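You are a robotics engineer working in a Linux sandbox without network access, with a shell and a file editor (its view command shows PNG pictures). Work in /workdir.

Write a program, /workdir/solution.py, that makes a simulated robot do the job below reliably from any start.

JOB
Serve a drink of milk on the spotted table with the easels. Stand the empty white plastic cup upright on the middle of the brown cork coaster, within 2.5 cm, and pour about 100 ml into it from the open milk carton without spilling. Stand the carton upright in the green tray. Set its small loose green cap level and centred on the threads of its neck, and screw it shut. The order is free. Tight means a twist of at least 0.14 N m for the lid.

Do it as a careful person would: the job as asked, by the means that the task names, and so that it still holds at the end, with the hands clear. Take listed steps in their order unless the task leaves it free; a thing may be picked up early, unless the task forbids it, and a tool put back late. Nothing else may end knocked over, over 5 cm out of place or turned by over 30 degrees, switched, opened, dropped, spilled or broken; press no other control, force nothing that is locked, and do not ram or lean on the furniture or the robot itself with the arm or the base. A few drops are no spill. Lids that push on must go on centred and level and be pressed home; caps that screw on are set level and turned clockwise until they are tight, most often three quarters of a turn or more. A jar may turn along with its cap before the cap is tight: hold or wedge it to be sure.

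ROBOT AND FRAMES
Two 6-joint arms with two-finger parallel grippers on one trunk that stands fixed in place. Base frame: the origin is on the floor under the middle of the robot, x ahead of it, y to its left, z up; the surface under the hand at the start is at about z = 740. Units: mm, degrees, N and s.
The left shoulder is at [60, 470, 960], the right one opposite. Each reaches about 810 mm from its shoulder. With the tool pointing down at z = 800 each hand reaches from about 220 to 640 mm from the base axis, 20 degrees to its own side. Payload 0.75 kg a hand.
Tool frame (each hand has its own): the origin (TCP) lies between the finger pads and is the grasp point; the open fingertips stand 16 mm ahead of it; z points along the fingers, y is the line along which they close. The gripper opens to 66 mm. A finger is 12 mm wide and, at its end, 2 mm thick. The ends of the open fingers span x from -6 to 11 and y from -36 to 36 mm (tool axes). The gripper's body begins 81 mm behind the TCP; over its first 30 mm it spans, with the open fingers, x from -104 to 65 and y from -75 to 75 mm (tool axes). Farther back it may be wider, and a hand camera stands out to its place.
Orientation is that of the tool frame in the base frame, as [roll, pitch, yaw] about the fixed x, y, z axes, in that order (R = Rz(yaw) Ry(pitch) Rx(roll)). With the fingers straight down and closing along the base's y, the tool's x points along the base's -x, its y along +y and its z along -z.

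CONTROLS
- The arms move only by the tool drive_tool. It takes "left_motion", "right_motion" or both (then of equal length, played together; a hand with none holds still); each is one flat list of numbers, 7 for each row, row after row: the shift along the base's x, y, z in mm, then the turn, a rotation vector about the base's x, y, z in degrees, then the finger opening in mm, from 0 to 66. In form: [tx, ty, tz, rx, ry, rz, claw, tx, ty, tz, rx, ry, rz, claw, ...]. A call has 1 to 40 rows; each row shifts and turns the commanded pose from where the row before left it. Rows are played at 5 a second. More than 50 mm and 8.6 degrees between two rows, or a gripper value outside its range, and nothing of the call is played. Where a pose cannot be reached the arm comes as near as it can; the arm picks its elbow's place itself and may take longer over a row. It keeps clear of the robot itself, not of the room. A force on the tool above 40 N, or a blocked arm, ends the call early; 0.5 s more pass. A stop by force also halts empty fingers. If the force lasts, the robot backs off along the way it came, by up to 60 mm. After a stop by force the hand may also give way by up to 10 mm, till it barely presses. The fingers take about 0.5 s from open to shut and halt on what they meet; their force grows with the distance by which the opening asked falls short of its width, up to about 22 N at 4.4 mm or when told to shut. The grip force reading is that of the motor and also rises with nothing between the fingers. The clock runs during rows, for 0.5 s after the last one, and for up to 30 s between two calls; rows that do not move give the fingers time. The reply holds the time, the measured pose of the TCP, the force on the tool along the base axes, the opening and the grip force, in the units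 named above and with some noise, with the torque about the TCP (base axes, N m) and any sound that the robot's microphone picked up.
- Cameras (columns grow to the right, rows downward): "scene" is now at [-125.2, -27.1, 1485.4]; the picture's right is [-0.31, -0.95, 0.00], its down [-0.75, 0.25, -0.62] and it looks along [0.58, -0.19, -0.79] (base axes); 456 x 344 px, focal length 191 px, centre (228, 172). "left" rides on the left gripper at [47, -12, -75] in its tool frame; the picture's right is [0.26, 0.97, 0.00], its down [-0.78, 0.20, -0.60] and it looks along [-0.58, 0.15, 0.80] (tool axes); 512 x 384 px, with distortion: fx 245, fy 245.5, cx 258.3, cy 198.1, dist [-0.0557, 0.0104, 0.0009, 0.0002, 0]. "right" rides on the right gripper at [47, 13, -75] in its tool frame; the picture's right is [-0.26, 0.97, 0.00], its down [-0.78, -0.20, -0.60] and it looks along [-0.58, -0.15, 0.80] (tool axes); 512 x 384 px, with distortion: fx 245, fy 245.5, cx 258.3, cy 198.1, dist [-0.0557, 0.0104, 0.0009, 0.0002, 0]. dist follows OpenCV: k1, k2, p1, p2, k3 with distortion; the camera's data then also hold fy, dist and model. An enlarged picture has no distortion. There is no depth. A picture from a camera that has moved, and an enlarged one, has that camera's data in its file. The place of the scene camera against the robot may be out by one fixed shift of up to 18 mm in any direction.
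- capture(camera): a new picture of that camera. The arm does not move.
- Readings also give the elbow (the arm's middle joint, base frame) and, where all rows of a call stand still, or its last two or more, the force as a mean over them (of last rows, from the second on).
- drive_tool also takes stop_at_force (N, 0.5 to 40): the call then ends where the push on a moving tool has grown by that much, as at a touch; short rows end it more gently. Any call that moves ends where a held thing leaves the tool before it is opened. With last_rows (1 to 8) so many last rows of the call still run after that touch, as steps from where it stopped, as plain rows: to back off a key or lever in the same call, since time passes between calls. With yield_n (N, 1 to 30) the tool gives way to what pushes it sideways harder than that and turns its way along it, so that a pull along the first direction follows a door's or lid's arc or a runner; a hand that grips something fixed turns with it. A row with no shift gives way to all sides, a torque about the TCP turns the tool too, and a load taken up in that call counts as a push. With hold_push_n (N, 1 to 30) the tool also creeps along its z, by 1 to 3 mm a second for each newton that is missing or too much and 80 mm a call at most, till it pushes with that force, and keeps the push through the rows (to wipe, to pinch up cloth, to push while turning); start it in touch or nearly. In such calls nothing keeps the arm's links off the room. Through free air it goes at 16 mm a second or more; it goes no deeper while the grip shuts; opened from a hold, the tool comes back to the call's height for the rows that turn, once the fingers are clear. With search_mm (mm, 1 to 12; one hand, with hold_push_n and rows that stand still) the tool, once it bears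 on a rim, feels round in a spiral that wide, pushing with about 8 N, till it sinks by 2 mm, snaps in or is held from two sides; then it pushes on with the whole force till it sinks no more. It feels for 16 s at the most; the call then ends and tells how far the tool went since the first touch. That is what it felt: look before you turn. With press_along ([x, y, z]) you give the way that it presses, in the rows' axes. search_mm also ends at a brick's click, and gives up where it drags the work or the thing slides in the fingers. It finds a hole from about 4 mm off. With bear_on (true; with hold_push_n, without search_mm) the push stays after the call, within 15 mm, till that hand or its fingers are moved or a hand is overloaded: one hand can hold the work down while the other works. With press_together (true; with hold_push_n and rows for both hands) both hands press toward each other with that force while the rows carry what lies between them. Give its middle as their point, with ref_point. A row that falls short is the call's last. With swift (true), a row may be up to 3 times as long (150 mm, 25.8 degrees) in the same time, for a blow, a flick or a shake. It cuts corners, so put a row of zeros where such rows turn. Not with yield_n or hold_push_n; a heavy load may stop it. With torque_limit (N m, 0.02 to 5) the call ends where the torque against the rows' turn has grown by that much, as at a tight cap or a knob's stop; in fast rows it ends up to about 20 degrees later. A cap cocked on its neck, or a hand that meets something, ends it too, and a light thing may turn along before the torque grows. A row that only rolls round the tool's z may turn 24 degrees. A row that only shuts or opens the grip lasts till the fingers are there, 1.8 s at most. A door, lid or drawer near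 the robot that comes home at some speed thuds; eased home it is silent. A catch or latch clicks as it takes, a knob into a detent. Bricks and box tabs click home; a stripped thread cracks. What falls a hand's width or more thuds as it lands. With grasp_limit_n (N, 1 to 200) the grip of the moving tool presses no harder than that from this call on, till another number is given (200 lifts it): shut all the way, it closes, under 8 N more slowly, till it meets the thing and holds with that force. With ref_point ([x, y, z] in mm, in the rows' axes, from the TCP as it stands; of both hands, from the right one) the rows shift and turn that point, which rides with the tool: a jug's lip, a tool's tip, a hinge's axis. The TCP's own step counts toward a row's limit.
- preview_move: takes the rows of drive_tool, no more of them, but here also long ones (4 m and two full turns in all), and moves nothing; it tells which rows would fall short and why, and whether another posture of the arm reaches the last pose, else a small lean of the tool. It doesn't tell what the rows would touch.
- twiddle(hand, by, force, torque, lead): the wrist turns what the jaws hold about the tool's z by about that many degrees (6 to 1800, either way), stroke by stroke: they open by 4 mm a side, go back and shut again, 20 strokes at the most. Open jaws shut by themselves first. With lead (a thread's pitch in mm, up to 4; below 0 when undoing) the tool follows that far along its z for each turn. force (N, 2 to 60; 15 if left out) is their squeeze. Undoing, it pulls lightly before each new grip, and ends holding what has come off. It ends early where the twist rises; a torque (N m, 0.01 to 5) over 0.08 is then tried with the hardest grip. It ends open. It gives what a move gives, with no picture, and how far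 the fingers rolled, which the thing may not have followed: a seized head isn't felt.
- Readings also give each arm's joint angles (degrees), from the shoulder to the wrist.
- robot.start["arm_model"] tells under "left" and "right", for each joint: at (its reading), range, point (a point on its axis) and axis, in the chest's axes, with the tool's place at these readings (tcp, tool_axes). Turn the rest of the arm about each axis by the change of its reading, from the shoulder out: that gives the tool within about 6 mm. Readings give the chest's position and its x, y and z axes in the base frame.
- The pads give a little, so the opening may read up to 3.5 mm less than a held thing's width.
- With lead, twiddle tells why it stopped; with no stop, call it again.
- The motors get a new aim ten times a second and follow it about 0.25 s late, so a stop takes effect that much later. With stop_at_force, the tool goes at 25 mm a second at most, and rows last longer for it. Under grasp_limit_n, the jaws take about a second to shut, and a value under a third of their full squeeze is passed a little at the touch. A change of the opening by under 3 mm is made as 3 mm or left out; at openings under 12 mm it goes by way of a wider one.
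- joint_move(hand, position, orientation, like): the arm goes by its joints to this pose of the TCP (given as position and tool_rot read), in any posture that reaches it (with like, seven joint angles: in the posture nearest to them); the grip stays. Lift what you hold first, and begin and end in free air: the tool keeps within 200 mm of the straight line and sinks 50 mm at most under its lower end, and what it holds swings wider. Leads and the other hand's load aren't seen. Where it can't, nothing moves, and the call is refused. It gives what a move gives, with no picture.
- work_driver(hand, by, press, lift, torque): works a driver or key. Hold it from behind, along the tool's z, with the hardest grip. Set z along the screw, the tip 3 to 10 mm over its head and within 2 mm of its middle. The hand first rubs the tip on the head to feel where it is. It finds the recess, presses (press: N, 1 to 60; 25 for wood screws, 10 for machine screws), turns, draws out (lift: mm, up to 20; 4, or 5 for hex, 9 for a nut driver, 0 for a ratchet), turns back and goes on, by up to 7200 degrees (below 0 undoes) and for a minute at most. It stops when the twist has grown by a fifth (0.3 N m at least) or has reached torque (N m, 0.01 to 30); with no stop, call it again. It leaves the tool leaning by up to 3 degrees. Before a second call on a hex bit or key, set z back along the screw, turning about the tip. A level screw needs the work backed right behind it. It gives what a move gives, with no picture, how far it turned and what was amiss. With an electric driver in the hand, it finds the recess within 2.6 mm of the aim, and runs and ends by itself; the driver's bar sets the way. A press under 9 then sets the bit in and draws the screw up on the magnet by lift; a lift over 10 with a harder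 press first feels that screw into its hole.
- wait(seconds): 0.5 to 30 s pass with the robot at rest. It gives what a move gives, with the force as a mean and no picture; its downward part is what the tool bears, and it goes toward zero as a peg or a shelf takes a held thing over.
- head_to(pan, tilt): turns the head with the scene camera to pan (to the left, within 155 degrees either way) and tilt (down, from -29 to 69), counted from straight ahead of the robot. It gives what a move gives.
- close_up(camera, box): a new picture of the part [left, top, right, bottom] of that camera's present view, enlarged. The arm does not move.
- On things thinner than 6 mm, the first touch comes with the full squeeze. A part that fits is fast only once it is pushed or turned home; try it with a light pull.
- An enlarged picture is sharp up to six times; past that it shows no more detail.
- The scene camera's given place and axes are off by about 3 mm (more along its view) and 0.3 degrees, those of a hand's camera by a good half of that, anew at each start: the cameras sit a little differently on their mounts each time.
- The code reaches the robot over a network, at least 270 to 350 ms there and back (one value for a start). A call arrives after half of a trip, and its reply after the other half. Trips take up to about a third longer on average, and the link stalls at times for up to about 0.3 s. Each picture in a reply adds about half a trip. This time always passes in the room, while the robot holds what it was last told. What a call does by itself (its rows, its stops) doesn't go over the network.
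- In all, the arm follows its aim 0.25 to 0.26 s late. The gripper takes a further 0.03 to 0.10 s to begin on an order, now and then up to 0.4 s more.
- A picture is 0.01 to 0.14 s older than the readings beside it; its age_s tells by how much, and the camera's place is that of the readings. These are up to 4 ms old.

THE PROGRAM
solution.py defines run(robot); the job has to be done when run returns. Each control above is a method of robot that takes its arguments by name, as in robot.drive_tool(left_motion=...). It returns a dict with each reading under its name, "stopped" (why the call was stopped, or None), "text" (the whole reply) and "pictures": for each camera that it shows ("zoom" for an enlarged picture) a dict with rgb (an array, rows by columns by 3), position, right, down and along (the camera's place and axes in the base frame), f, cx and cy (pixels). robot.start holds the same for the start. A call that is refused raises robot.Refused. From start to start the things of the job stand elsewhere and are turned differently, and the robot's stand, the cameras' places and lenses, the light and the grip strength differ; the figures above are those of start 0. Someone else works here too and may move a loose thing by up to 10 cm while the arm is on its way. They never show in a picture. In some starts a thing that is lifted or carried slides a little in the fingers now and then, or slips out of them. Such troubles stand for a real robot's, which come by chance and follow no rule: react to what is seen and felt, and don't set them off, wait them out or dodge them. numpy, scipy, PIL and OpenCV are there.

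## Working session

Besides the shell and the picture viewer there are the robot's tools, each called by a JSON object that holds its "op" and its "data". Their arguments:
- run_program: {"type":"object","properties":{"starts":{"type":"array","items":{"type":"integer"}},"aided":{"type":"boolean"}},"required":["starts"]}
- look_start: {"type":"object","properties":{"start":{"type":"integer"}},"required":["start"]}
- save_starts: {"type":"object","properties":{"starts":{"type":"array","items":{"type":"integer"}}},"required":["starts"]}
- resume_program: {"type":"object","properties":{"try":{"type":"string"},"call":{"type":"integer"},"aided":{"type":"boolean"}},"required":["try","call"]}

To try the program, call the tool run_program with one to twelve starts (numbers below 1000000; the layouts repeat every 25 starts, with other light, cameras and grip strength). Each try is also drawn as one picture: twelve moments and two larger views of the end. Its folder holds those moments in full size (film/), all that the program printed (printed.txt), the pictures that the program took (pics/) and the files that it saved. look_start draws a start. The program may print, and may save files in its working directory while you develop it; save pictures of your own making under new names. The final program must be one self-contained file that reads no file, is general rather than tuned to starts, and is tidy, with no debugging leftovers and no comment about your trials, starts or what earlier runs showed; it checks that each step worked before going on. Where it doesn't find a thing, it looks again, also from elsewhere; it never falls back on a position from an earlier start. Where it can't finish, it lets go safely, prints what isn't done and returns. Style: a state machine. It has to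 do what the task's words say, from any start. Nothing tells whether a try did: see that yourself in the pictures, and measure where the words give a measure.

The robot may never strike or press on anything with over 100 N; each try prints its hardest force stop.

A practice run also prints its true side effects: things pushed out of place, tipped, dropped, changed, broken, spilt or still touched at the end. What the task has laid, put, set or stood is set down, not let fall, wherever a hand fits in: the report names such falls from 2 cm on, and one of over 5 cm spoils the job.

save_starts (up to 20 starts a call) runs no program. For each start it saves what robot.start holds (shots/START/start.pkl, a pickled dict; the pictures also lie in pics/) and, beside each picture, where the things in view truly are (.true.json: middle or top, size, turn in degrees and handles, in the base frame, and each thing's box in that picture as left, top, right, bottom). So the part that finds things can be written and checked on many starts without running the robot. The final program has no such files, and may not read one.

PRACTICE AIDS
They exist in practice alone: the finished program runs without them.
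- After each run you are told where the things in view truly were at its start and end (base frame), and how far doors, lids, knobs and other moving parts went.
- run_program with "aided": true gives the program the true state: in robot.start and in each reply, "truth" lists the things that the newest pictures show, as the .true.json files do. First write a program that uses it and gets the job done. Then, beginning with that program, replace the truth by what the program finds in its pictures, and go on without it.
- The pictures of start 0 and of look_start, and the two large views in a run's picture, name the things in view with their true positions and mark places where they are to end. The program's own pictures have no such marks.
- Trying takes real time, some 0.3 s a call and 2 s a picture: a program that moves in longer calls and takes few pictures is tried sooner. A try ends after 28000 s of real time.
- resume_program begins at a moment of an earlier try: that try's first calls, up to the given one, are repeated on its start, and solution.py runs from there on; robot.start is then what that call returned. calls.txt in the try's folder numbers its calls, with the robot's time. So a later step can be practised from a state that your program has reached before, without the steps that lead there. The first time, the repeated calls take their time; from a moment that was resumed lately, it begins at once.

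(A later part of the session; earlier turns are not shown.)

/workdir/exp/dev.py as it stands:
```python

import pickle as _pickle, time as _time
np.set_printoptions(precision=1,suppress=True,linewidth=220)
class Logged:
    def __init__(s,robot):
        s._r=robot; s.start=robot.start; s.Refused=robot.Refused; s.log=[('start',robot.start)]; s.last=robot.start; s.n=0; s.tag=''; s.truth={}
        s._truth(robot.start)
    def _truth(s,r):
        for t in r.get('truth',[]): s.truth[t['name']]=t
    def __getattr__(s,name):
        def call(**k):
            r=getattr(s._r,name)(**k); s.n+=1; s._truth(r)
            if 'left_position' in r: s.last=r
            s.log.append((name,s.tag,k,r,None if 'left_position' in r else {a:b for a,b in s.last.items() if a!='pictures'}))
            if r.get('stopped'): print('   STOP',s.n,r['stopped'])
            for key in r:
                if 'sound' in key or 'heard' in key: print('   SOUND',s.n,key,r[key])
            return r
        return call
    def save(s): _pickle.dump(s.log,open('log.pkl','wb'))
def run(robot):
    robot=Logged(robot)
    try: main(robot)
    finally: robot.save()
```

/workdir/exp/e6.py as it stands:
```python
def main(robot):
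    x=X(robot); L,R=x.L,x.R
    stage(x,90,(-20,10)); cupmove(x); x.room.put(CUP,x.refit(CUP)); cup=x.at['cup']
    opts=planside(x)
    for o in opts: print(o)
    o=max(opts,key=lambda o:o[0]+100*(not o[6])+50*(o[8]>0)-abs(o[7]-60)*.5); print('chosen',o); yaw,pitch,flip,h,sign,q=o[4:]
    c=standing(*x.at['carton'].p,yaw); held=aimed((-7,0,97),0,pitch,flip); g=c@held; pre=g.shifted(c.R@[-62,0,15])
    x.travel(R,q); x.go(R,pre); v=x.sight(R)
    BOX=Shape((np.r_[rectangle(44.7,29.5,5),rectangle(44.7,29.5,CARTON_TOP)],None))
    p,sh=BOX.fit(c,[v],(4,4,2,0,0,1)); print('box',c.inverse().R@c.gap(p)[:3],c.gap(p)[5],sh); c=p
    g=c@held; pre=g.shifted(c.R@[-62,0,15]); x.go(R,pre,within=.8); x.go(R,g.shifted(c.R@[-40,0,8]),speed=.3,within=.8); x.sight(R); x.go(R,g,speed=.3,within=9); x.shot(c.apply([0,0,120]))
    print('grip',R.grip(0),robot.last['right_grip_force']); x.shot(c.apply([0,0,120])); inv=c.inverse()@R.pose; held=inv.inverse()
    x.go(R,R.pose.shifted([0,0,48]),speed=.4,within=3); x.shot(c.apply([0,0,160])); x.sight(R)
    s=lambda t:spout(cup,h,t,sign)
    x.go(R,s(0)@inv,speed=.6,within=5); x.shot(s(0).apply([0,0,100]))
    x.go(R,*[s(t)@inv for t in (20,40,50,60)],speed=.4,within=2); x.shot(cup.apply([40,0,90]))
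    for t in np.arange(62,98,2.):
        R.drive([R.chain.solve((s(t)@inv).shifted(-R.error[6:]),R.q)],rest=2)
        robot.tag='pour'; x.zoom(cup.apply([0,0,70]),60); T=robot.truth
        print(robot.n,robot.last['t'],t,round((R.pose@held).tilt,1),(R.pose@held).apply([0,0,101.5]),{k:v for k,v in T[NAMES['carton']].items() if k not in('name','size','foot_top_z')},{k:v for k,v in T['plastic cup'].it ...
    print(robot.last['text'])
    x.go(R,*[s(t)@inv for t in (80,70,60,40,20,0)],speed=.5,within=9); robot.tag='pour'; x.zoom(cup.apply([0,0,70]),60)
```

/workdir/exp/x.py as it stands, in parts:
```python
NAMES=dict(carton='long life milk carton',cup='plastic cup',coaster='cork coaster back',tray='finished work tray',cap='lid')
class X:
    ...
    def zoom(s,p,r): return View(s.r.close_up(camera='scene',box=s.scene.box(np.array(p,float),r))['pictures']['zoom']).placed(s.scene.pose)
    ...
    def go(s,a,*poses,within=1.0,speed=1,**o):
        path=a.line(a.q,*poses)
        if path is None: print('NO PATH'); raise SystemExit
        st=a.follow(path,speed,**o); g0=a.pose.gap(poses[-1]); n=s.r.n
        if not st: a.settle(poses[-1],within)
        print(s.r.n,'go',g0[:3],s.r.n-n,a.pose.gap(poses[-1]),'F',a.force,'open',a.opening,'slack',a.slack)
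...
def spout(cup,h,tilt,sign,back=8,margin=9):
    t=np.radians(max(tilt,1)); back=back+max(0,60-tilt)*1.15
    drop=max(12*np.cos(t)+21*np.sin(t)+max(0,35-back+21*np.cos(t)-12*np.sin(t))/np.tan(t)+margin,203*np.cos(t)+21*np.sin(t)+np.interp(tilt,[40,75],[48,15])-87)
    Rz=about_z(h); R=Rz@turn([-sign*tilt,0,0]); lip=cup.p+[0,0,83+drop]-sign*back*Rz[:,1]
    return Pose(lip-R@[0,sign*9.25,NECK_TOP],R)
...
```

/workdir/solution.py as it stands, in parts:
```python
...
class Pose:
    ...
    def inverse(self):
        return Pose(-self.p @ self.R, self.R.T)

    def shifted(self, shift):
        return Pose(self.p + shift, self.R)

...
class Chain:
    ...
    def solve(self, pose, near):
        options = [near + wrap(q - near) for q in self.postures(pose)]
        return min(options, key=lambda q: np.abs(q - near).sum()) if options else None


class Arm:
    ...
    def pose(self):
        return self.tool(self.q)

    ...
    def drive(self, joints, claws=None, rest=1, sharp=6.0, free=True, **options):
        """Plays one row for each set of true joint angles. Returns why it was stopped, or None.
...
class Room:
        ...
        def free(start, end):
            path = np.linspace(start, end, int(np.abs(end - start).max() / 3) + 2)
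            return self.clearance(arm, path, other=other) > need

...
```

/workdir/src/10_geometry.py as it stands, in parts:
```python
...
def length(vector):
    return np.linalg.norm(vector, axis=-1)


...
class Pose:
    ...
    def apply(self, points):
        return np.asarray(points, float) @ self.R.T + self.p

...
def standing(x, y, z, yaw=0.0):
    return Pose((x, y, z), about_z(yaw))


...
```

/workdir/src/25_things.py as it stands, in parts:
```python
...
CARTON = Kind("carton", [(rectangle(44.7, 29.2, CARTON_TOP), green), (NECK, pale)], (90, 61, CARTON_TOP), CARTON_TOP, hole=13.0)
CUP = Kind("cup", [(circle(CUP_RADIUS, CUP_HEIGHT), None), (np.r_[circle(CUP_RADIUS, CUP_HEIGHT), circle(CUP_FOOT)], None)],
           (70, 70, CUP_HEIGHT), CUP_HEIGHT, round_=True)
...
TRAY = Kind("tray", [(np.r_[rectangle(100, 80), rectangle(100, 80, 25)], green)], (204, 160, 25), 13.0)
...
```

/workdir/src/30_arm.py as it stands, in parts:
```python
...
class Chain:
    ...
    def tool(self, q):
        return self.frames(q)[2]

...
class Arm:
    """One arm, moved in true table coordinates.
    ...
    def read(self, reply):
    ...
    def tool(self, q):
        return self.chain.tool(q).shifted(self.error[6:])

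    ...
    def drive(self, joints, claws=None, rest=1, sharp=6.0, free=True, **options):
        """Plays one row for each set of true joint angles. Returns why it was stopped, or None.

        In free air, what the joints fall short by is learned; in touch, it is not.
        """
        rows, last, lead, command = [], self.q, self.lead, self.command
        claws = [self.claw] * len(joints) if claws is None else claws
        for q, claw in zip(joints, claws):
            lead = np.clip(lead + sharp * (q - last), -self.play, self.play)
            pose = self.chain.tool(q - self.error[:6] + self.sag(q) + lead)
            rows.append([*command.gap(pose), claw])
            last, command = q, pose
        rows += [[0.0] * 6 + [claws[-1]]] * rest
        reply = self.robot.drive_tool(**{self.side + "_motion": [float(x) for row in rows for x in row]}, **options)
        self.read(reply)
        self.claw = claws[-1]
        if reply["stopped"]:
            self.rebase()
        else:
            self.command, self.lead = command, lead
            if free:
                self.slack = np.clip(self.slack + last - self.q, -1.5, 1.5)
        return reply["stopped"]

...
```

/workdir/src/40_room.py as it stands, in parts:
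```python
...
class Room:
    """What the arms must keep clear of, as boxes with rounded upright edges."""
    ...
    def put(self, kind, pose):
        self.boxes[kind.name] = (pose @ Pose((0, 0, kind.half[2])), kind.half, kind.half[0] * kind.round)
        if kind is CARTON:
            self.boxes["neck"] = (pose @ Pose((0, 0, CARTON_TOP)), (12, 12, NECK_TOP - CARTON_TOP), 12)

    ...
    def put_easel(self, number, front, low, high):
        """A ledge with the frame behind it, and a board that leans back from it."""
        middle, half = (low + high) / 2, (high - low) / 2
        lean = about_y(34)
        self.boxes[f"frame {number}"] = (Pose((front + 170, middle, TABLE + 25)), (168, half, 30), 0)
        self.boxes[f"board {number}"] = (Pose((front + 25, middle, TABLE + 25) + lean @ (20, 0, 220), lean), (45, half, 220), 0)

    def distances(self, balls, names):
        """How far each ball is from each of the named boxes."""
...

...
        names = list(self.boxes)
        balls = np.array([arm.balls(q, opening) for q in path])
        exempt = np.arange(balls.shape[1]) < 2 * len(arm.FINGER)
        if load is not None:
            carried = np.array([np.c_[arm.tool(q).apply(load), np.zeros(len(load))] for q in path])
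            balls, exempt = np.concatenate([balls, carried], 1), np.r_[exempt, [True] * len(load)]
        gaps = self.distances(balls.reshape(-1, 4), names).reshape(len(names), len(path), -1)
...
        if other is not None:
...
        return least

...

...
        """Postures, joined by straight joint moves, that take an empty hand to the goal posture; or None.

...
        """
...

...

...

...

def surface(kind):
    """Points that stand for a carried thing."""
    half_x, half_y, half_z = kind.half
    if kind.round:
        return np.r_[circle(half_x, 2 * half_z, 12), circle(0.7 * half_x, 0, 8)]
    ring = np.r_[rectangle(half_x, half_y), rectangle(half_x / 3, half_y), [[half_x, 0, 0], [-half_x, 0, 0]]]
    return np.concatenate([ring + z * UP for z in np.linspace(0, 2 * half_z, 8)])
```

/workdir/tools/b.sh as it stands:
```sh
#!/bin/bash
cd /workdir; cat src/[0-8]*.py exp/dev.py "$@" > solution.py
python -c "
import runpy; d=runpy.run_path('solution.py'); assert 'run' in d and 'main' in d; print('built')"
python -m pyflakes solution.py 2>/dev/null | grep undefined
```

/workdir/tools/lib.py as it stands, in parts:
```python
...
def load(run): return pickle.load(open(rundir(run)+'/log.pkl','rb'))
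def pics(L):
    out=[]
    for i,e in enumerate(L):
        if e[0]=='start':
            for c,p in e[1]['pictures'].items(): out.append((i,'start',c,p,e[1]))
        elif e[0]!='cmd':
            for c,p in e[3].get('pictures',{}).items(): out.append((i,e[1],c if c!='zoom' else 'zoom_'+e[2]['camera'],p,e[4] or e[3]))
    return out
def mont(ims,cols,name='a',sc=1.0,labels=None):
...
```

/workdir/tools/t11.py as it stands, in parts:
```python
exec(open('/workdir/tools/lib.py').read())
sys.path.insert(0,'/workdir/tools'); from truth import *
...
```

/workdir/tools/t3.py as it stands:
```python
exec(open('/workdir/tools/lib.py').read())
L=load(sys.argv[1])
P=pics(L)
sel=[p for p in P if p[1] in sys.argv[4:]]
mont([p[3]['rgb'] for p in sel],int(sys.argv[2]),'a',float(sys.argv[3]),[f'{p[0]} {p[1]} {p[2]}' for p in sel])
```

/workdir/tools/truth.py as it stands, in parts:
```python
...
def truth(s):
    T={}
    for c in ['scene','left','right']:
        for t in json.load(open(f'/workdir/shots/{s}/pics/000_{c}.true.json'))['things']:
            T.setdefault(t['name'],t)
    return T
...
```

{"op": "run_program", "data": {"starts": [0], "aided": true}}

```text
start 0: the program crashed; ended at 109 s after 61 calls; force stops 0; side effects: none; picture: runs/013_start0/film.png
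truly, at the start (base frame, mm): plastic cup middle [535.0, -242.0, 782.0], turned 17.0 degrees; cork coaster back middle [247.0, -226.0, 742.0], turned 144.0 degrees; long life milk carton middle [414.0, -154.0, 842.0], turned 52.0 degrees; finished tray top [340.0, 40.0, 744.0], turned -90.0 degrees; finished work tray middle [340.0, 40.0, 752.0], turned -90.0 degrees; lid middle [300.0, 170.0, 745.0], turned -180.0 degrees; near table easel board middle [573.0, 178.0, 909.0], turned to 56.2 degrees (shut 20.0, open 80.0); flower painting middle [539.0, 228.0, 885.0], turned -90.0 degrees; coloured pencil middle [278.0, -349.0, 744.0], turned -160.0 degrees; pencil sketch middle [405.0, -225.0, 740.0], its own corners [[396.0, -43.0, 740.0], [231.0, -173.0, 740.0], [414.0, -407.0, 741.0], [579.0, -277.0, 740.0]], 100% lying open; blank canvas middle [554.0, -582.0, 952.0], turned -90.0 degrees; far table easel board middle [543.0, -572.0, 909.0], turned to 56.2 degrees (shut 20.0, open 80.0)
truly, at the end (base frame, mm): plastic cup middle [252.0, -225.0, 786.0], turned 28.0 degrees; cork coaster back middle [248.0, -226.0, 742.0], turned 144.0 degrees; long life milk carton middle [322.0, 55.0, 845.0], turned 90.0 degrees; finished tray top [340.0, 40.0, 744.0], turned -90.0 degrees; coloured pencil middle [278.0, -349.0, 744.0], turned -160.0 degrees; pencil sketch middle [405.0, -225.0, 740.0], its own corners [[396.0, -43.0, 740.0], [231.0, -173.0, 740.0], [414.0, -407.0, 741.0], [579.0, -277.0, 740.0]], 100% lying open; finished work tray middle [340.0, 40.0, 752.0], turned -90.0 degrees; flower painting middle [539.0, 228.0, 885.0], turned -90.0 degrees; lid middle [300.0, 170.0, 745.0], turned -180.0 degrees; far table easel board middle [543.0, -572.0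, 909.0], turned to 56.2 degrees (shut 20.0, open 80.0); blank canvas middle [553.0, -582.0, 952.0], turned -90.0 degrees; near table easel board middle [573.0, 178.0, 909.0], turned to 56.2 degrees (shut 20.0, open 80.0)
truly, parts that move: near table easel board turns from 20 (shut) to 80 (open) degrees: 56.2 at the start, 56.2 to 56.2 on the way, 56.2 at the end; far table easel board turns from 20 (shut) to 80 (open) degrees: 56.2 at the start, 56.2 to 56.2 on the way, 56.2 at the end; far table easel stay turns from -45 (shut) to 60 (open) degrees: 0.2 at the start, 0.2 to 0.2 on the way, 0.2 at the end

grip 4.0 8.8
   sight False [-0.5  1.   0.2  0.1 -0.1  0. ]
49 go [-1.7 -0.8  1.7] 0 [-1.7 -0.8  1.7 -0.2 -0.  -0. ] F [-1.6 -1.7 -8.9] open 4.0 slack [ 0.1 -0.4 -0.1 -0.   0.4 -0. ]
   sight False [-0.3  1.4  1.   0.2 -0.1  0. ]
{'name': 'plastic cup', 'centre': [543.0, -240.0, 807.0], 'size': [71.0, 68.0, 83.0], 'yaw': 31.0, 'tilt': 6, 'foot_top_z': [760.0, 854.0]}
52 go [ 0.9  0.9 -3.5] 1 [ 0.3  0.3  1.5  0.2 -0.2  0.2] F [ -5.1 -10.6   2.7] open 4.0 slack [-0.1  0.3 -0.4 -0.   0.3  0. ]
   sight False [-0.7  1.3 -0.1  0.2 -0.  -0. ]
{'name': 'plastic cup', 'centre': [251.0, -222.0, 808.0], 'size': [71.0, 68.0, 83.0], 'yaw': 31.0, 'tilt': 6, 'foot_top_z': [762.0, 854.0]}
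lowered 27.271951908793653 [-2.7 -3.9  0. ]
58 go [-1.  -0.9  0.6] 0 [-1.  -0.9  0.6  0.1 -0.1  0.1] F [ 0.5 -2.2 -9.9] open 27.7 slack [ 0.1 -0.  -0.1 -0.1  0.1  0.1]
60 go [ 1.4 -1.6 -2. ] 0 [ 1.4 -1.6 -2.  -0.4  0.3  0.2] F [-0.6  1.1 -8.2] open 65.7 slack [-0.4  0.3  0.  -0.1  0.1 -0.6]
see cup [ 257.8 -225.4  744. ] -1.7 0.0 0.96 true ([252.0, -225.0, 786.0], 28.0, 0)
planned 7 0.8790593147277832
(59, 14, 18, 6, 90, 5, False, 90, 1, array([ 44.8,  41.3, 115. , -49.5, -68.8,  17.9]))
(59, 14, 23, 6, 90, 5, False, 105, 1, array([ 44.8,  41.3, 115. , -49.5, -68.8,  17.9]))
(47, 22, 18, 6, 90, 15, False, 90, 1, array([ 45.5,  35.7, 115.6, -54.9, -56.1,  24. ]))
(47, 22, 23, 6, 90, 15, False, 105, 1, array([ 45.5,  35.7, 115.6, -54.9, -56.1,  24. ]))
(47, 22, 23, 6, 90, 15, False, 120, 1, array([ 45.5,  35.7, 115.6, -54.9, -56.1,  24. ]))
(45, 12, 18, 5, 90, 17, True, 90, 1, array([ 45.7,  34.7, 115.5, 123.7,  53.6,  25.7]))
(45, 12, 23, 6, 90, 17, True, 120, 1, array([ 45.7,  34.7, 115.5, 123.7,  53.6,  25.7]))
chosen (59, 14, 18, 6, 90, 5, False, 90, 1, array([ 44.8,  41.3, 115. , -49.5, -68.8,  17.9]))
Traceback (most recent call last):
  File "solution.py", line 900, in run
    try: main(robot)
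         ~~~~^^^^^^^
  File "solution.py", line 996, in main
    x.travel(R,q); x.go(R,pre); v=x.sight(R)
    ~~~~~~~~^^^^^
  File "solution.py", line 938, in travel
    stops=s.room.route(a,goal,s.L if a is s.R else s.R); print('route',len(stops))
                                                                       ~~~^^^^^^^
TypeError: object of type 'NoneType' has no len()
```

```bash
cd /workdir && python - <<'EOF'
s=open('src/40_room.py').read()
i=s.index('    def clearance('); j=s.index('def surface(')
s=s[:i]+'''    def gaps(self, arm, path, opening=66.0, load=None, near=(), other=None):
        """Least distance at each posture of a path; the fingers and the load may come `near` the named boxes."""
        names = list(self.boxes)
        balls = np.array([arm.balls(q, opening) for q in path])
        exempt = np.arange(balls.shape[1]) < 2 * len(arm.FINGER)
        if load is not None:
            carried = np.array([np.c_[arm.tool(q).apply(load), np.zeros(len(load))] for q in path])
            balls, exempt = np.concatenate([balls, carried], 1), np.r_[exempt, [True] * len(load)]
        gaps = self.distances(balls.reshape(-1, 4), names).reshape(len(names), len(path), -1)
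        least = np.where((np.isin(names, near)[:, None] & exempt)[:, None], np.inf, gaps).min((0, 2))
        if other is not None:
            theirs, ours = other.balls(other.q, other.claw), balls[:, :, None]
            least = np.minimum(least, (length(ours[..., :3] - theirs[:, :3]) - ours[..., 3] - theirs[:, 3]).min((1, 2)) - 10)
        return least

    def clearance(self, arm, path, *args, **options):
        return -np.inf if path is None else self.gaps(arm, path, *args, **options).min()

    def route(self, arm, goal, other, margin=30.0):
        """Postures, joined by straight joint moves, that take an empty hand to the goal posture; or None.

        Two trees grow from the ends towards random postures and each other. Near the ends, less room is asked.
        """
        ends = np.array([arm.q, goal])
        room_at_ends = self.gaps(arm, ends, arm.claw, other=other) - 2
        tools = np.array([arm.tool(q).p for q in ends])

        def reach(start, end):
            """The part of a straight move that is free."""
            path = np.linspace(start, end, int(np.abs(end - start).max() / 2.5) + 2)
            away = length(np.array([arm.tool(q).p for q in path])[:, None] - tools)
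            need = np.minimum(margin, (room_at_ends + 0.12 * away).min(1))
            blocked = np.r_[False, self.gaps(arm, path[1:], arm.claw, other=other) < need[1:], True]
            return path[np.argmax(blocked) - 1], not blocked[:-1].any()

        def grow(tree, target):
            branch = min(tree, key=lambda branch: length((branch[-1] - target) * (3, 3, 2, 1, 1, 0.5)))
            end, arrived = reach(branch[-1], target)
            tree.append(branch + [end])
            return arrived

        random = np.random.default_rng(0)
        low = np.maximum(ends.min(0) - (20, 40, 40, 20, 20, 20), arm.chain.low + arm.MARGIN)
        high = np.minimum(ends.max(0) + (20, 5, 10, 20, 20, 20), arm.chain.high - 5)
        trees = [[[q]] for q in ends]
        for attempt in range(500):
            ours, theirs = trees[attempt % 2], trees[1 - attempt % 2]
            if attempt:
                grow(ours, ours[0][0] + random.uniform(0.2, 1) * (random.uniform(low, high) - ours[0][0]))
            if grow(theirs, ours[-1][-1]):
                break
        else:
            return None
        stops, route = trees[0][-1] + trees[1][-1][-2::-1], []
        while len(stops) > 1:
            stops = stops[next((i for i in range(len(stops) - 1, 1, -1) if reach(stops[0], stops[i])[1]), 1):]
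            route.append(stops[0])
        return route


'''+s[j:]
open('src/40_room.py','w').write(s)
EOF
cat > tools/t12.py <<'EOF'
exec(open('/workdir/tools/lib.py').read())
class Fake:
    def __init__(s,st): s.start=st
L=load('013'); last=[e for e in L if e[0]=='drive_tool'][-1][3]
A={s:Arm(Fake(L[0][1]),s) for s in('left','right')}
for a in A.values(): a.read(last); a.error[6:]=(6,0,0)
room=Room(np.array([6.,0,0])); room.put(CARTON,standing(328,55,744,90)); room.put(TRAY,standing(346,40,740)); room.put(CUP,standing(258,-225,744)); room.put_easel(0,458,-66,432); room.put_easel(1,428,-520,-320)
R=A['right']; print(R.q)
for g in ([44.8,41.3,115.,-49.5,-68.8,17.9],[45.5,35.7,115.6,-54.9,-56.1,24.],[45.7,34.7,115.5,123.7,53.6,25.7]):
    t=time.time(); r=room.route(R,np.array(g),A['left']); print(np.array(r),time.time()-t)
EOF
python tools/t12.py; tools/b.sh exp/x.py exp/e6.py
```

```text
[  53.76  -13.68  121.04  -14.52   70.56 -123.14]
[[ 46.98  32.03 116.6  -45.79 -31.59 -21.83]
 [ 44.8   41.3  115.   -49.5  -68.8   17.9 ]] 0.1628563404083252
[[ 45.5  35.7 115.6 -54.9 -56.1  24. ]] 0.02455615997314453
[[ 30.79  21.05 106.57 129.41  41.01  17.97]
 [ 45.7   34.7  115.5  123.7   53.6   25.7 ]] 0.5210013389587402
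built
```

{"op": "run_program", "data": {"starts": [0], "aided": true}}

```text
start 0: the program ran to its end; ended at 202 s after 127 calls; force stops 0; side effects: long life carton is still touched; picture: runs/014_start0/film.png
truly, at the start (base frame, mm): plastic cup middle [535.0, -242.0, 782.0], turned 17.0 degrees; cork coaster back middle [247.0, -226.0, 742.0], turned 144.0 degrees; long life milk carton middle [414.0, -154.0, 842.0], turned 52.0 degrees; finished tray top [340.0, 40.0, 744.0], turned -90.0 degrees; finished work tray middle [340.0, 40.0, 752.0], turned -90.0 degrees; lid middle [300.0, 170.0, 745.0], turned -180.0 degrees; near table easel board middle [573.0, 178.0, 909.0], turned to 56.2 degrees (shut 20.0, open 80.0); flower painting middle [539.0, 228.0, 885.0], turned -90.0 degrees; coloured pencil middle [278.0, -349.0, 744.0], turned -160.0 degrees; pencil sketch middle [405.0, -225.0, 740.0], its own corners [[396.0, -43.0, 740.0], [231.0, -173.0, 740.0], [414.0, -407.0, 741.0], [579.0, -277.0, 740.0]], 100% lying open; blank canvas middle [554.0, -582.0, 952.0], turned -90.0 degrees; far table easel board middle [543.0, -572.0, 909.0], turned to 56.2 degrees (shut 20.0, open 80.0)
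truly, at the end (base frame, mm): plastic cup middle [255.0, -224.0, 786.0], turned 30.0 degrees; cork coaster back middle [248.0, -225.0, 742.0], turned 144.0 degrees; long life milk carton middle [342.0, -225.0, 889.0], turned 90.0 degrees; finished tray top [340.0, 40.0, 744.0], turned -90.0 degrees; pencil sketch middle [405.0, -225.0, 740.0], its own corners [[396.0, -43.0, 740.0], [231.0, -173.0, 740.0], [414.0, -407.0, 741.0], [579.0, -277.0, 740.0]], 100% lying open; coloured pencil middle [278.0, -349.0, 744.0], turned -160.0 degrees; finished work tray middle [340.0, 40.0, 752.0], turned -90.0 degrees; far table easel board middle [543.0, -572.0, 909.0], turned to 56.2 degrees (shut 20.0, open 80.0); flower painting middle [539.0, 228.0, 885.0], turned -90.0 degrees; lid middle [300.0, 170.0, 745.0], turned -180.0 degrees; far table easel stay middle [561.0, -572.0, 800.0], turned to 0.2 degrees (shut -45.0, open 60.0); blank canvas middle [553.0, -582.0, 952.0], turned -90.0 degrees; near table easel board middle [573.0, 178.0, 909.0], turned to 56.2 degrees (shut 20.0, open 80.0)
truly, parts that move: near table easel board turns from 20 (shut) to 80 (open) degrees: 56.2 at the start, 56.2 to 56.2 on the way, 56.2 at the end; far table easel board turns from 20 (shut) to 80 (open) degrees: 56.2 at the start, 56.2 to 56.2 on the way, 56.2 at the end; far table easel stay turns from -45 (shut) to 60 (open) degrees: 0.2 at the start, 0.2 to 0.2 on the way, 0.2 at the end
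0, 'tilt': 70} {'tilt': 0}
100 167.2 72.0 72.0 [ 369.3 -224.4  844.4] {'centre': [366.0, -226.0, 845.0], 'yaw': 91.0, 'tilt': 72} {'tilt': 0}
102 169.1 74.0 74.1 [ 370.6 -224.3  845.2] {'centre': [367.0, -225.0, 847.0], 'yaw': 90.0, 'tilt': 74} {'tilt': 0}
104 171.0 76.0 75.9 [ 370.4 -223.5  848.9] {'centre': [367.0, -225.0, 850.0], 'yaw': 91.0, 'tilt': 76} {'tilt': 0}
106 172.9 78.0 77.8 [ 370.4 -224.5  850.7] {'centre': [367.0, -226.0, 852.0], 'yaw': 91.0, 'tilt': 78} {'tilt': 0}
108 174.7 80.0 80.5 [ 370.7 -224.6  853. ] {'centre': [367.0, -226.0, 854.0], 'yaw': 91.0, 'tilt': 80} {'tilt': 0}
110 176.6 82.0 82.1 [ 372.  -224.3  856.6] {'centre': [369.0, -226.0, 858.0], 'yaw': 91.0, 'tilt': 82} {'tilt': 0}
112 178.4 84.0 83.6 [ 370.9 -224.3  858.1] {'centre': [367.0, -226.0, 859.0], 'yaw': 91.0, 'tilt': 84} {'tilt': 0}
114 180.3 86.0 86.7 [ 372.9 -224.2  861.2] {'centre': [369.0, -226.0, 862.0], 'yaw': 91.0, 'tilt': 87} {'tilt': 0}
116 182.2 88.0 88.0 [ 372.  -224.2  863.6] {'centre': [368.0, -226.0, 865.0], 'yaw': 91.0, 'tilt': 88} {'tilt': 0}
118 184.0 90.0 89.9 [ 370.9 -224.5  866.7] {'centre': [367.0, -226.0, 868.0], 'yaw': 91.0, 'tilt': 90} {'tilt': 0}
120 185.9 92.0 91.8 [ 370.6 -224.3  868.4] {'centre': [367.0, -226.0, 870.0], 'yaw': 91.0, 'tilt': 92} {'tilt': 0}
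122 187.8 94.0 94.5 [ 370.3 -224.2  873.1] {'centre': [367.0, -226.0, 875.0], 'yaw': 91.0, 'tilt': 94} {'tilt': 0}
124 189.7 96.0 96.6 [ 369.9 -224.2  873.8] {'centre': [366.0, -226.0, 876.0], 'yaw': 91.0, 'tilt': 97} {'tilt': 0}
t: 189.7
left_position: [234.1, 404.7, 1081.2]
left_tool_rot: [178.9, 1.6, -176.9]
left_ft_force: [0.3, -0.1, 0.0]
left_mean force: [0.12, 0.22, 0.11]
left_ft_torque: [-0.02, -0.02, 0.01]
left_opening: 65.9
left_grip_force: 0.1
left_joint angles: [22.3, -33.3, 0.0, 116.2, -1.7, 96.2, 25.2]
left_elbow: [-45.7, 513.9, 1243.1]
right_position: [356.3, -227.0, 880.7]
right_tool_rot: [-87.9, -6.8, -3.4]
right_ft_force: [9.3, 0.1, -17.5]
right_mean force: [9.2, 0.13, -17.53]
right_ft_torque: [-0.45, 0.01, 0.07]
right_opening: 60.3
right_grip_force: 21.8
right_joint angles: [8.7, 36.2, 0.0, 131.6, -77.9, -89.5, -84.9]
right_elbow: [283.2, -436.0, 1167.1]
right joints allow a turn about the tool's z of: [260.0, -90.0]
chest position: [0.1, -0.1, 960.0]
chest axes: [[1.0, 0.0, -0.0001], [0.0, 1.0, 0.0], [0.0001, 0.0, 1.0]]
head pan, tilt: [0.0, 49.9]
126 go [-0.2 -0.6 -1.7] 0 [-0.2 -0.6 -1.7 -0.2  0.9 -0.2] F [ 4.1 -0.2  0.5] open 60.3 slack [-0.  -0.2  0.3  0.3 -0.5  0.2]
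```

```bash
cd /workdir && grep -n -A22 "^chosen" runs/014_start0/printed.txt | cut -c1-170; python tools/t3.py 014 5 0.8 pour
```

```text
43:chosen (59, 9, 17, 6, 90, 5, False, 90, 1, array([ 45. ,  40.6, 116.2, -49. , -69.1,  17.3]))
44-route 2
45-58 go [0.5 0.6 0.1] 0 [ 0.5  0.6  0.1 -0.1 -0.3 -0.1] F [3.5 3.1 5. ] open 65.9 slack [ 0.2  0.1  0.2  0.5 -0.1 -0.1]
46-   sight False [ 0.1  0.8  1.   0.1  0.  -0.1]
47-box [ 1.2 -0.9  1.4] 0.232936569312861 0.6212121212121212
48-66 go [0.1 0.4 1.5] 6 [ 0.1  0.  -0.1 -0.1  0.  -0. ] F [  7.3   8.  -11.2] open 65.9 slack [ 0.   0.1  0.4  0.4 -0.1 -0.1]
49-73 go [0.3 2.3 1.9] 6 [ 0.1  0.  -0.5 -0.2 -0.2  0.1] F [1.3 3.7 3.3] open 65.9 slack [ 0.1  0.4 -0.2  0.2 -0.3  0.1]
50-   sight False [ 0.1  0.9  0.5  0.1  0.  -0. ]
51-75 go [ 0.1 -0.8 -0. ] 0 [ 0.1 -0.8 -0.  -0.3 -0.1 -0. ] F [ -7.9 -10.8   8.2] open 65.9 slack [ 0.   0.1  0.1  0.1 -0.   0.1]
52-   carton {'centre': [319.0, 50.0, 845.0], 'yaw': 90.0, 'tilt': 0, 'foot_top_z': [744.0, 947.0]}
53-grip 60.3 22.2
54-   carton {'centre': [319.0, 51.0, 845.0], 'yaw': 90.0, 'tilt': 0, 'foot_top_z': [744.0, 947.0]}
55-80 go [ 3.1  1.9 14.7] 1 [-2.3  0.8  0.1  0.2 -0.2 -0. ] F [ -2.2  -0.4 -16.2] open 60.3 slack [ 0.1 -1.  -0.2  0.4 -0.6 -0.2]
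56-   carton {'centre': [321.0, 50.0, 894.0], 'yaw': 90.0, 'tilt': 1, 'foot_top_z': [792.0, 996.0]}
57-   sight False [-0.2  1.4  1.4  0.2 -0.1 -0. ]
58-83 go [ 0.1 -2.6 -3.8] 0 [ 0.1 -2.6 -3.8 -0.1  1.1 -0.5] F [  8.9   3.5 -18.5] open 60.3 slack [-0.4 -0.4  0.   0.4 -0.6  0.1]
59-   carton {'centre': [342.0, -224.0, 892.0], 'yaw': 90.0, 'tilt': 1, 'foot_top_z': [789.0, 994.0]}
60-87 go [-3.   2.2  1.4] 2 [-1.  -0.3 -1.3  0.3  0.6  0.1] F [ -1.5  -2.4 -17.7] open 60.3 slack [-0.1 -0.3 -0.1  0.1 -0.6 -0.3]
61-   carton {'centre': [360.0, -226.0, 847.0], 'yaw': 90.0, 'tilt': 61, 'foot_top_z': [770.0, 924.0]}
62-90 157.6 62.0 61.5 [ 362.9 -224.8  838.8] {'centre': [359.0, -226.0, 839.0], 'yaw': 90.0, 'tilt': 61} {'tilt': 0}
63-92 159.6 64.0 63.7 [ 364.6 -224.7  837.1] {'centre': [361.0, -226.0, 838.0], 'yaw': 91.0, 'tilt': 64} {'tilt': 0}
64-94 161.5 66.0 66.0 [ 366.5 -223.9  837.6] {'centre': [363.0, -226.0, 838.0], 'yaw': 90.0, 'tilt': 66} {'tilt': 0}
65-96 163.3 68.0 68.5 [ 367.1 -224.2  841.9] {'centre': [364.0, -226.0, 842.0], 'yaw': 90.0, 'tilt': 68} {'tilt': 0}
```

View /workdir/view/a.png

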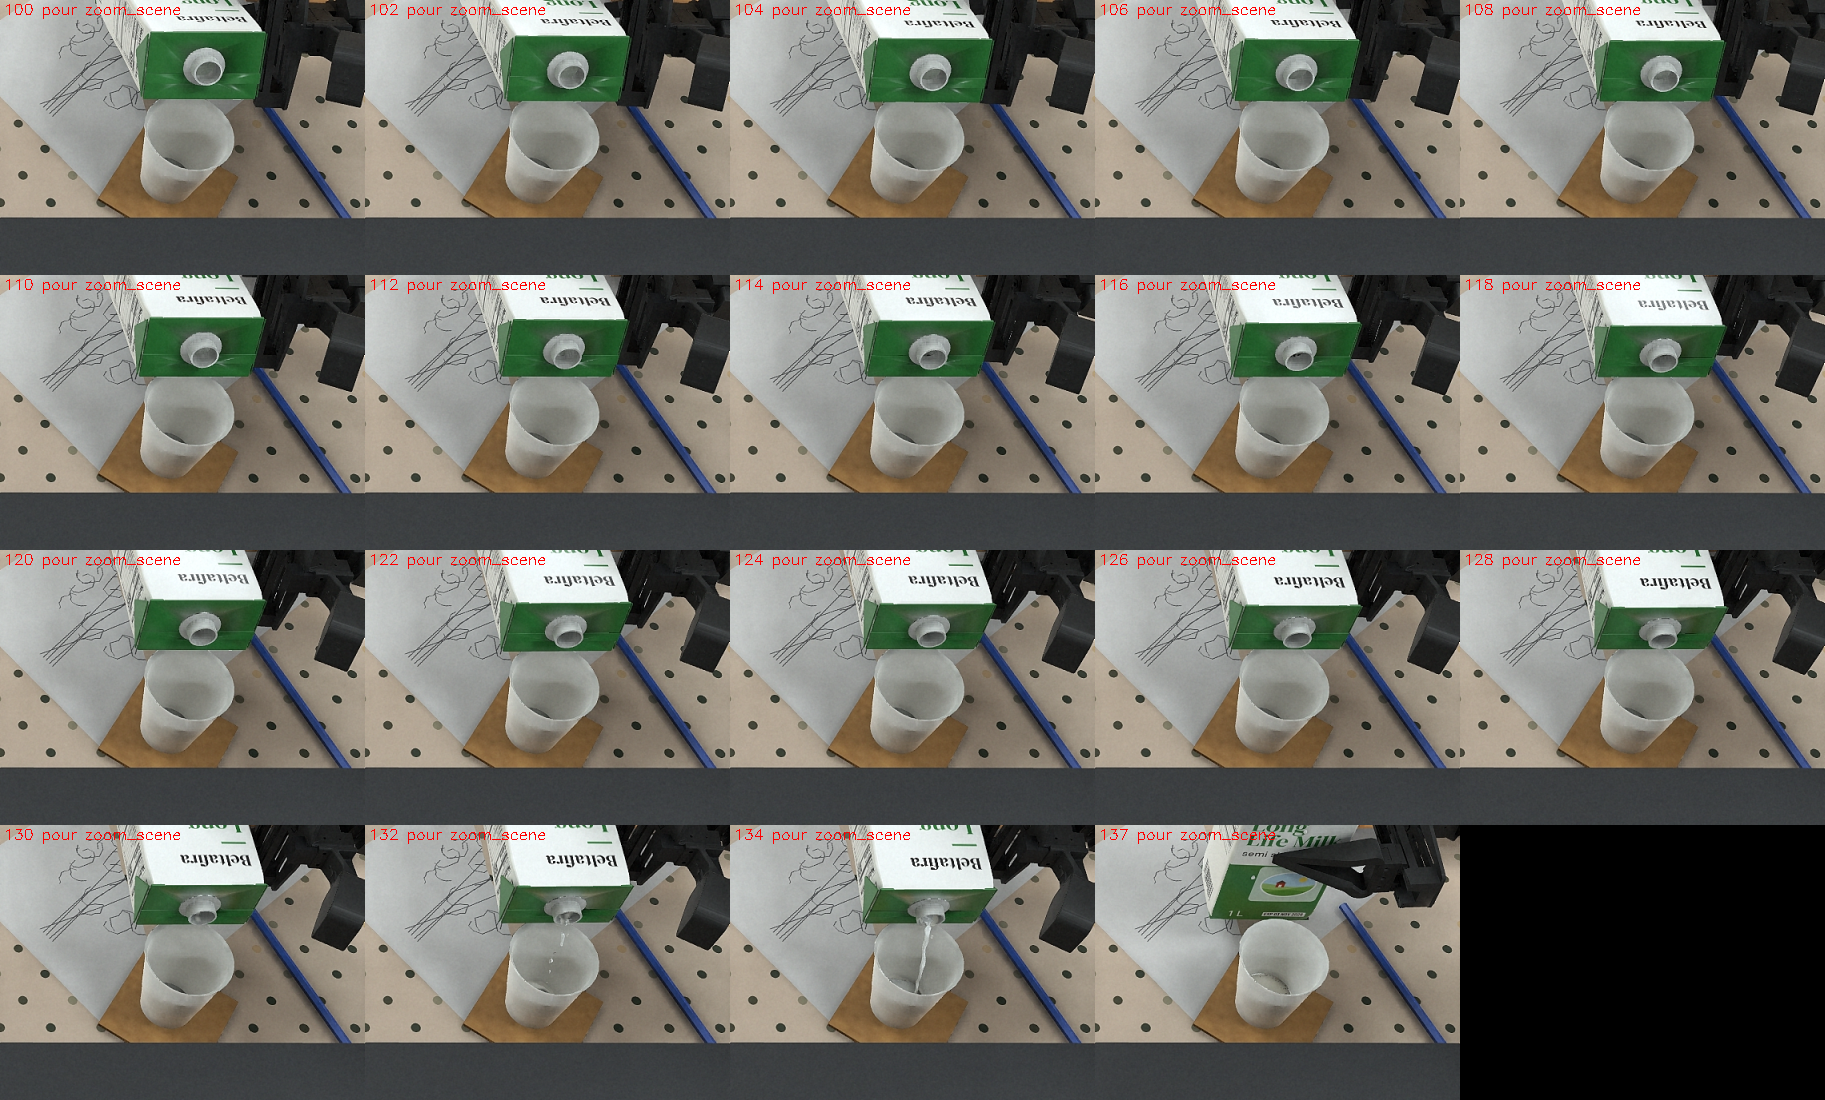

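```bash
cd /workdir && python - <<'EOF'
exec(open('/workdir/tools/lib.py').read())
L=load('014'); P={p[0]:p for p in pics(L)}
ims=[P[i][3]['rgb'][70:270,150:330] for i in (130,132,134,137)]
ims+=[(i.astype(float)-110)*2.6 for i in ims]
mont(ims,4,'a',2.6)
print([ (k,v) for k,v in L[134][3].items() if k not in('pictures','truth')]); print(L[134][3]['truth'][:3])
print(L[133][3].keys())
EOF
```

```text
[('stopped', None), ('text', '6.00 times; it has an f, cx and cy of its own'), ('6.00 times; it has an f, cx and cy of its own', '')]
[{'name': 'plastic cup', 'centre': [255.0, -224.0, 786.0], 'size': [71.0, 68.0, 83.0], 'yaw': 30.0, 'tilt': 0, 'foot_top_z': [744.0, 827.0]}, {'name': 'cork coaster back', 'centre': [248.0, -225.0, 742.0], 'size': [90.0, 90.0, 4.0], 'yaw': 144.0, 'tilt': 0, 'foot_top_z': [740.0, 744.0]}, {'name': 'long life milk carton', 'centre': [366.0, -226.0, 876.0], 'size': [90.0, 61.0, 203.0], 'yaw': 91.0, 'tilt': 97, 'foot_top_z': [833.0, 918.0]}]
dict_keys(['stopped', 'text', 't', 'left_position', 'left_tool_rot', 'left_ft_force', 'left_mean force', 'left_ft_torque', 'left_opening', 'left_grip_force', 'left_joint angles', 'left_elbow', 'right_position', 'right_tool_rot', 'right_ft_force', 'right_mean force', 'right_ft_torque', 'right_opening', 'right_grip_force', 'right_joint angles', 'right_elbow', "right joints allow a turn about the tool's z of", 'chest position', 'chest axes', 'head pan, tilt', 'truth', 'pictures'])
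```

View /workdir/view/a.png

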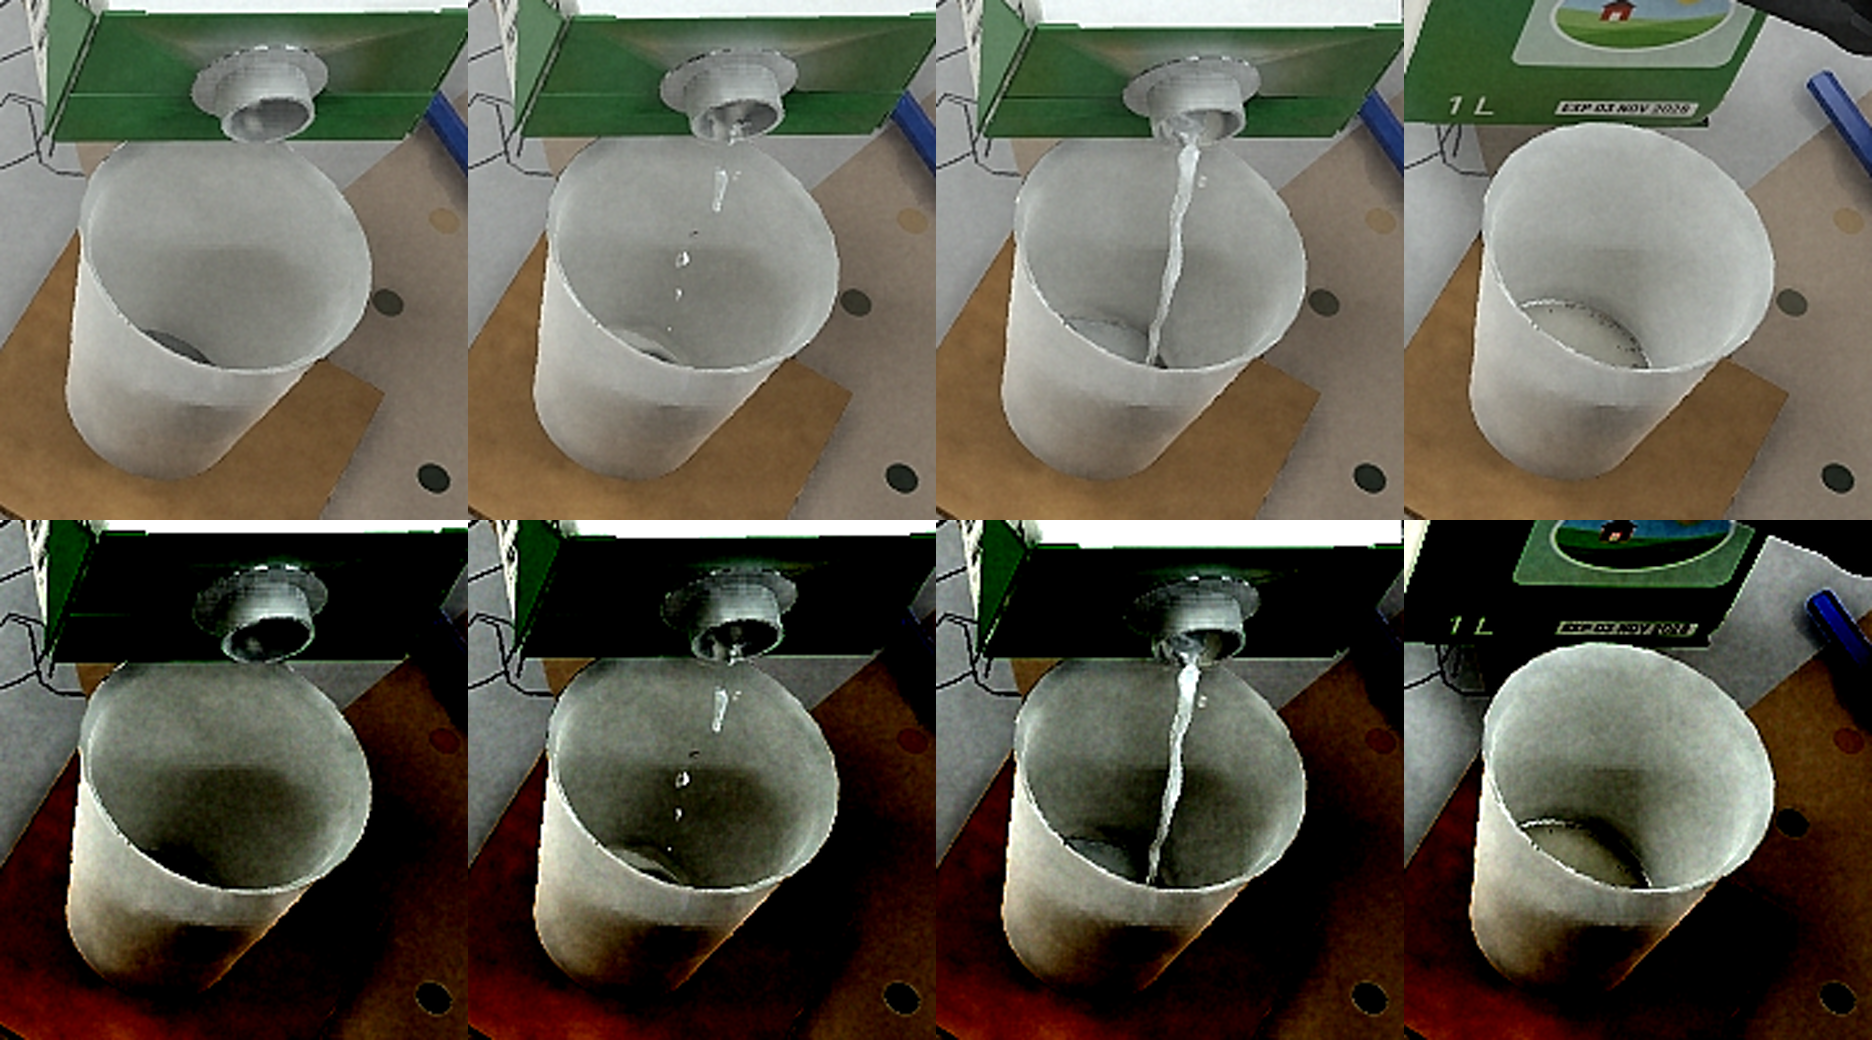

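```bash
cd /workdir && cat >> exp/dev.py <<'EOF'
import io as _io, base64 as _b64, zlib as _z
RESUME=None
def checkpoint(robot,name,obj):
    G={id(v):k for k,v in globals().items() if isinstance(v,(type,Shape))}
    class P(_pickle.Pickler):
        def persistent_id(s,o): return 'ROBOT' if o is robot else G.get(id(o))
    P(open(f'cp_{robot.n}_{name}.pkl','wb')).dump((robot.n,obj)); print('checkpoint',robot.n,name)
def restore(robot):
    class U(_pickle.Unpickler):
        def persistent_load(s,k): return robot if k=='ROBOT' else globals()[k]
    robot.n,obj=U(_io.BytesIO(_z.decompress(_b64.b64decode(RESUME)))).load(); return obj
EOF
cat > tools/r.sh <<'EOF'
#!/bin/bash
# r.sh checkpoint.pkl files... : build with embedded checkpoint
cp=$1; shift; /workdir/tools/b.sh "$@"
python -c "
import zlib,base64; print('RESUME=',base64.b64encode(zlib.compress(open('$cp','rb').read())))" >> /workdir/solution.py
EOF
chmod +x tools/r.sh
python - <<'EOF'
s=open('/workdir/exp/e6.py').read()
i=s.index("    x.go(R,*[s(t)@inv for t in (20,40,50,60)]")
s=s[:i]+'''    checkpoint(robot,'upright',(x,cup,h,sign,inv))
    x.go(R,*[s(t)@inv for t in (20,40,60,70,80,88)],speed=.4,within=2); checkpoint(robot,'tilted',(x,cup,h,sign,inv))
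    pour(robot,x,cup,h,sign,inv)
def pour(robot,x,cup,h,sign,inv):
    R=x.R; s=lambda t:spout(cup,h,t,sign); held=inv.inverse()
    def snap():
        robot.tag='pour'; x.zoom(cup.apply([0,0,70]),60); c=R.pose@held; robot.log.append(('cmd','pour',robot.last['t'],(c.p,c.R,cup.p)))
    snap()
    for t in (91,92,93,94,95,96,97,98,100,102):
        R.drive([R.chain.solve((s(t)@inv).shifted(-R.error[6:]),R.q)],rest=1); snap(); print(robot.n,robot.last['t'],t,round((R.pose@held).tilt,1),robot.truth[NAMES['carton']]['tilt'])
        if t>93:
            for w in (1.5,3): robot.wait(seconds=w); snap()
    x.go(R,*[s(t)@inv for t in (90,80)],speed=.5,within=9); snap()
    x.go(R,*[s(t)@inv for t in (70,60,40,20,0)],speed=.5,within=9); snap()
    checkpoint(robot,'poured',(x,cup,h,sign,inv))
'''
open('/workdir/exp/e6.py','w').write(s)
EOF
tools/b.sh exp/x.py exp/e6.py
```

```text
built
```

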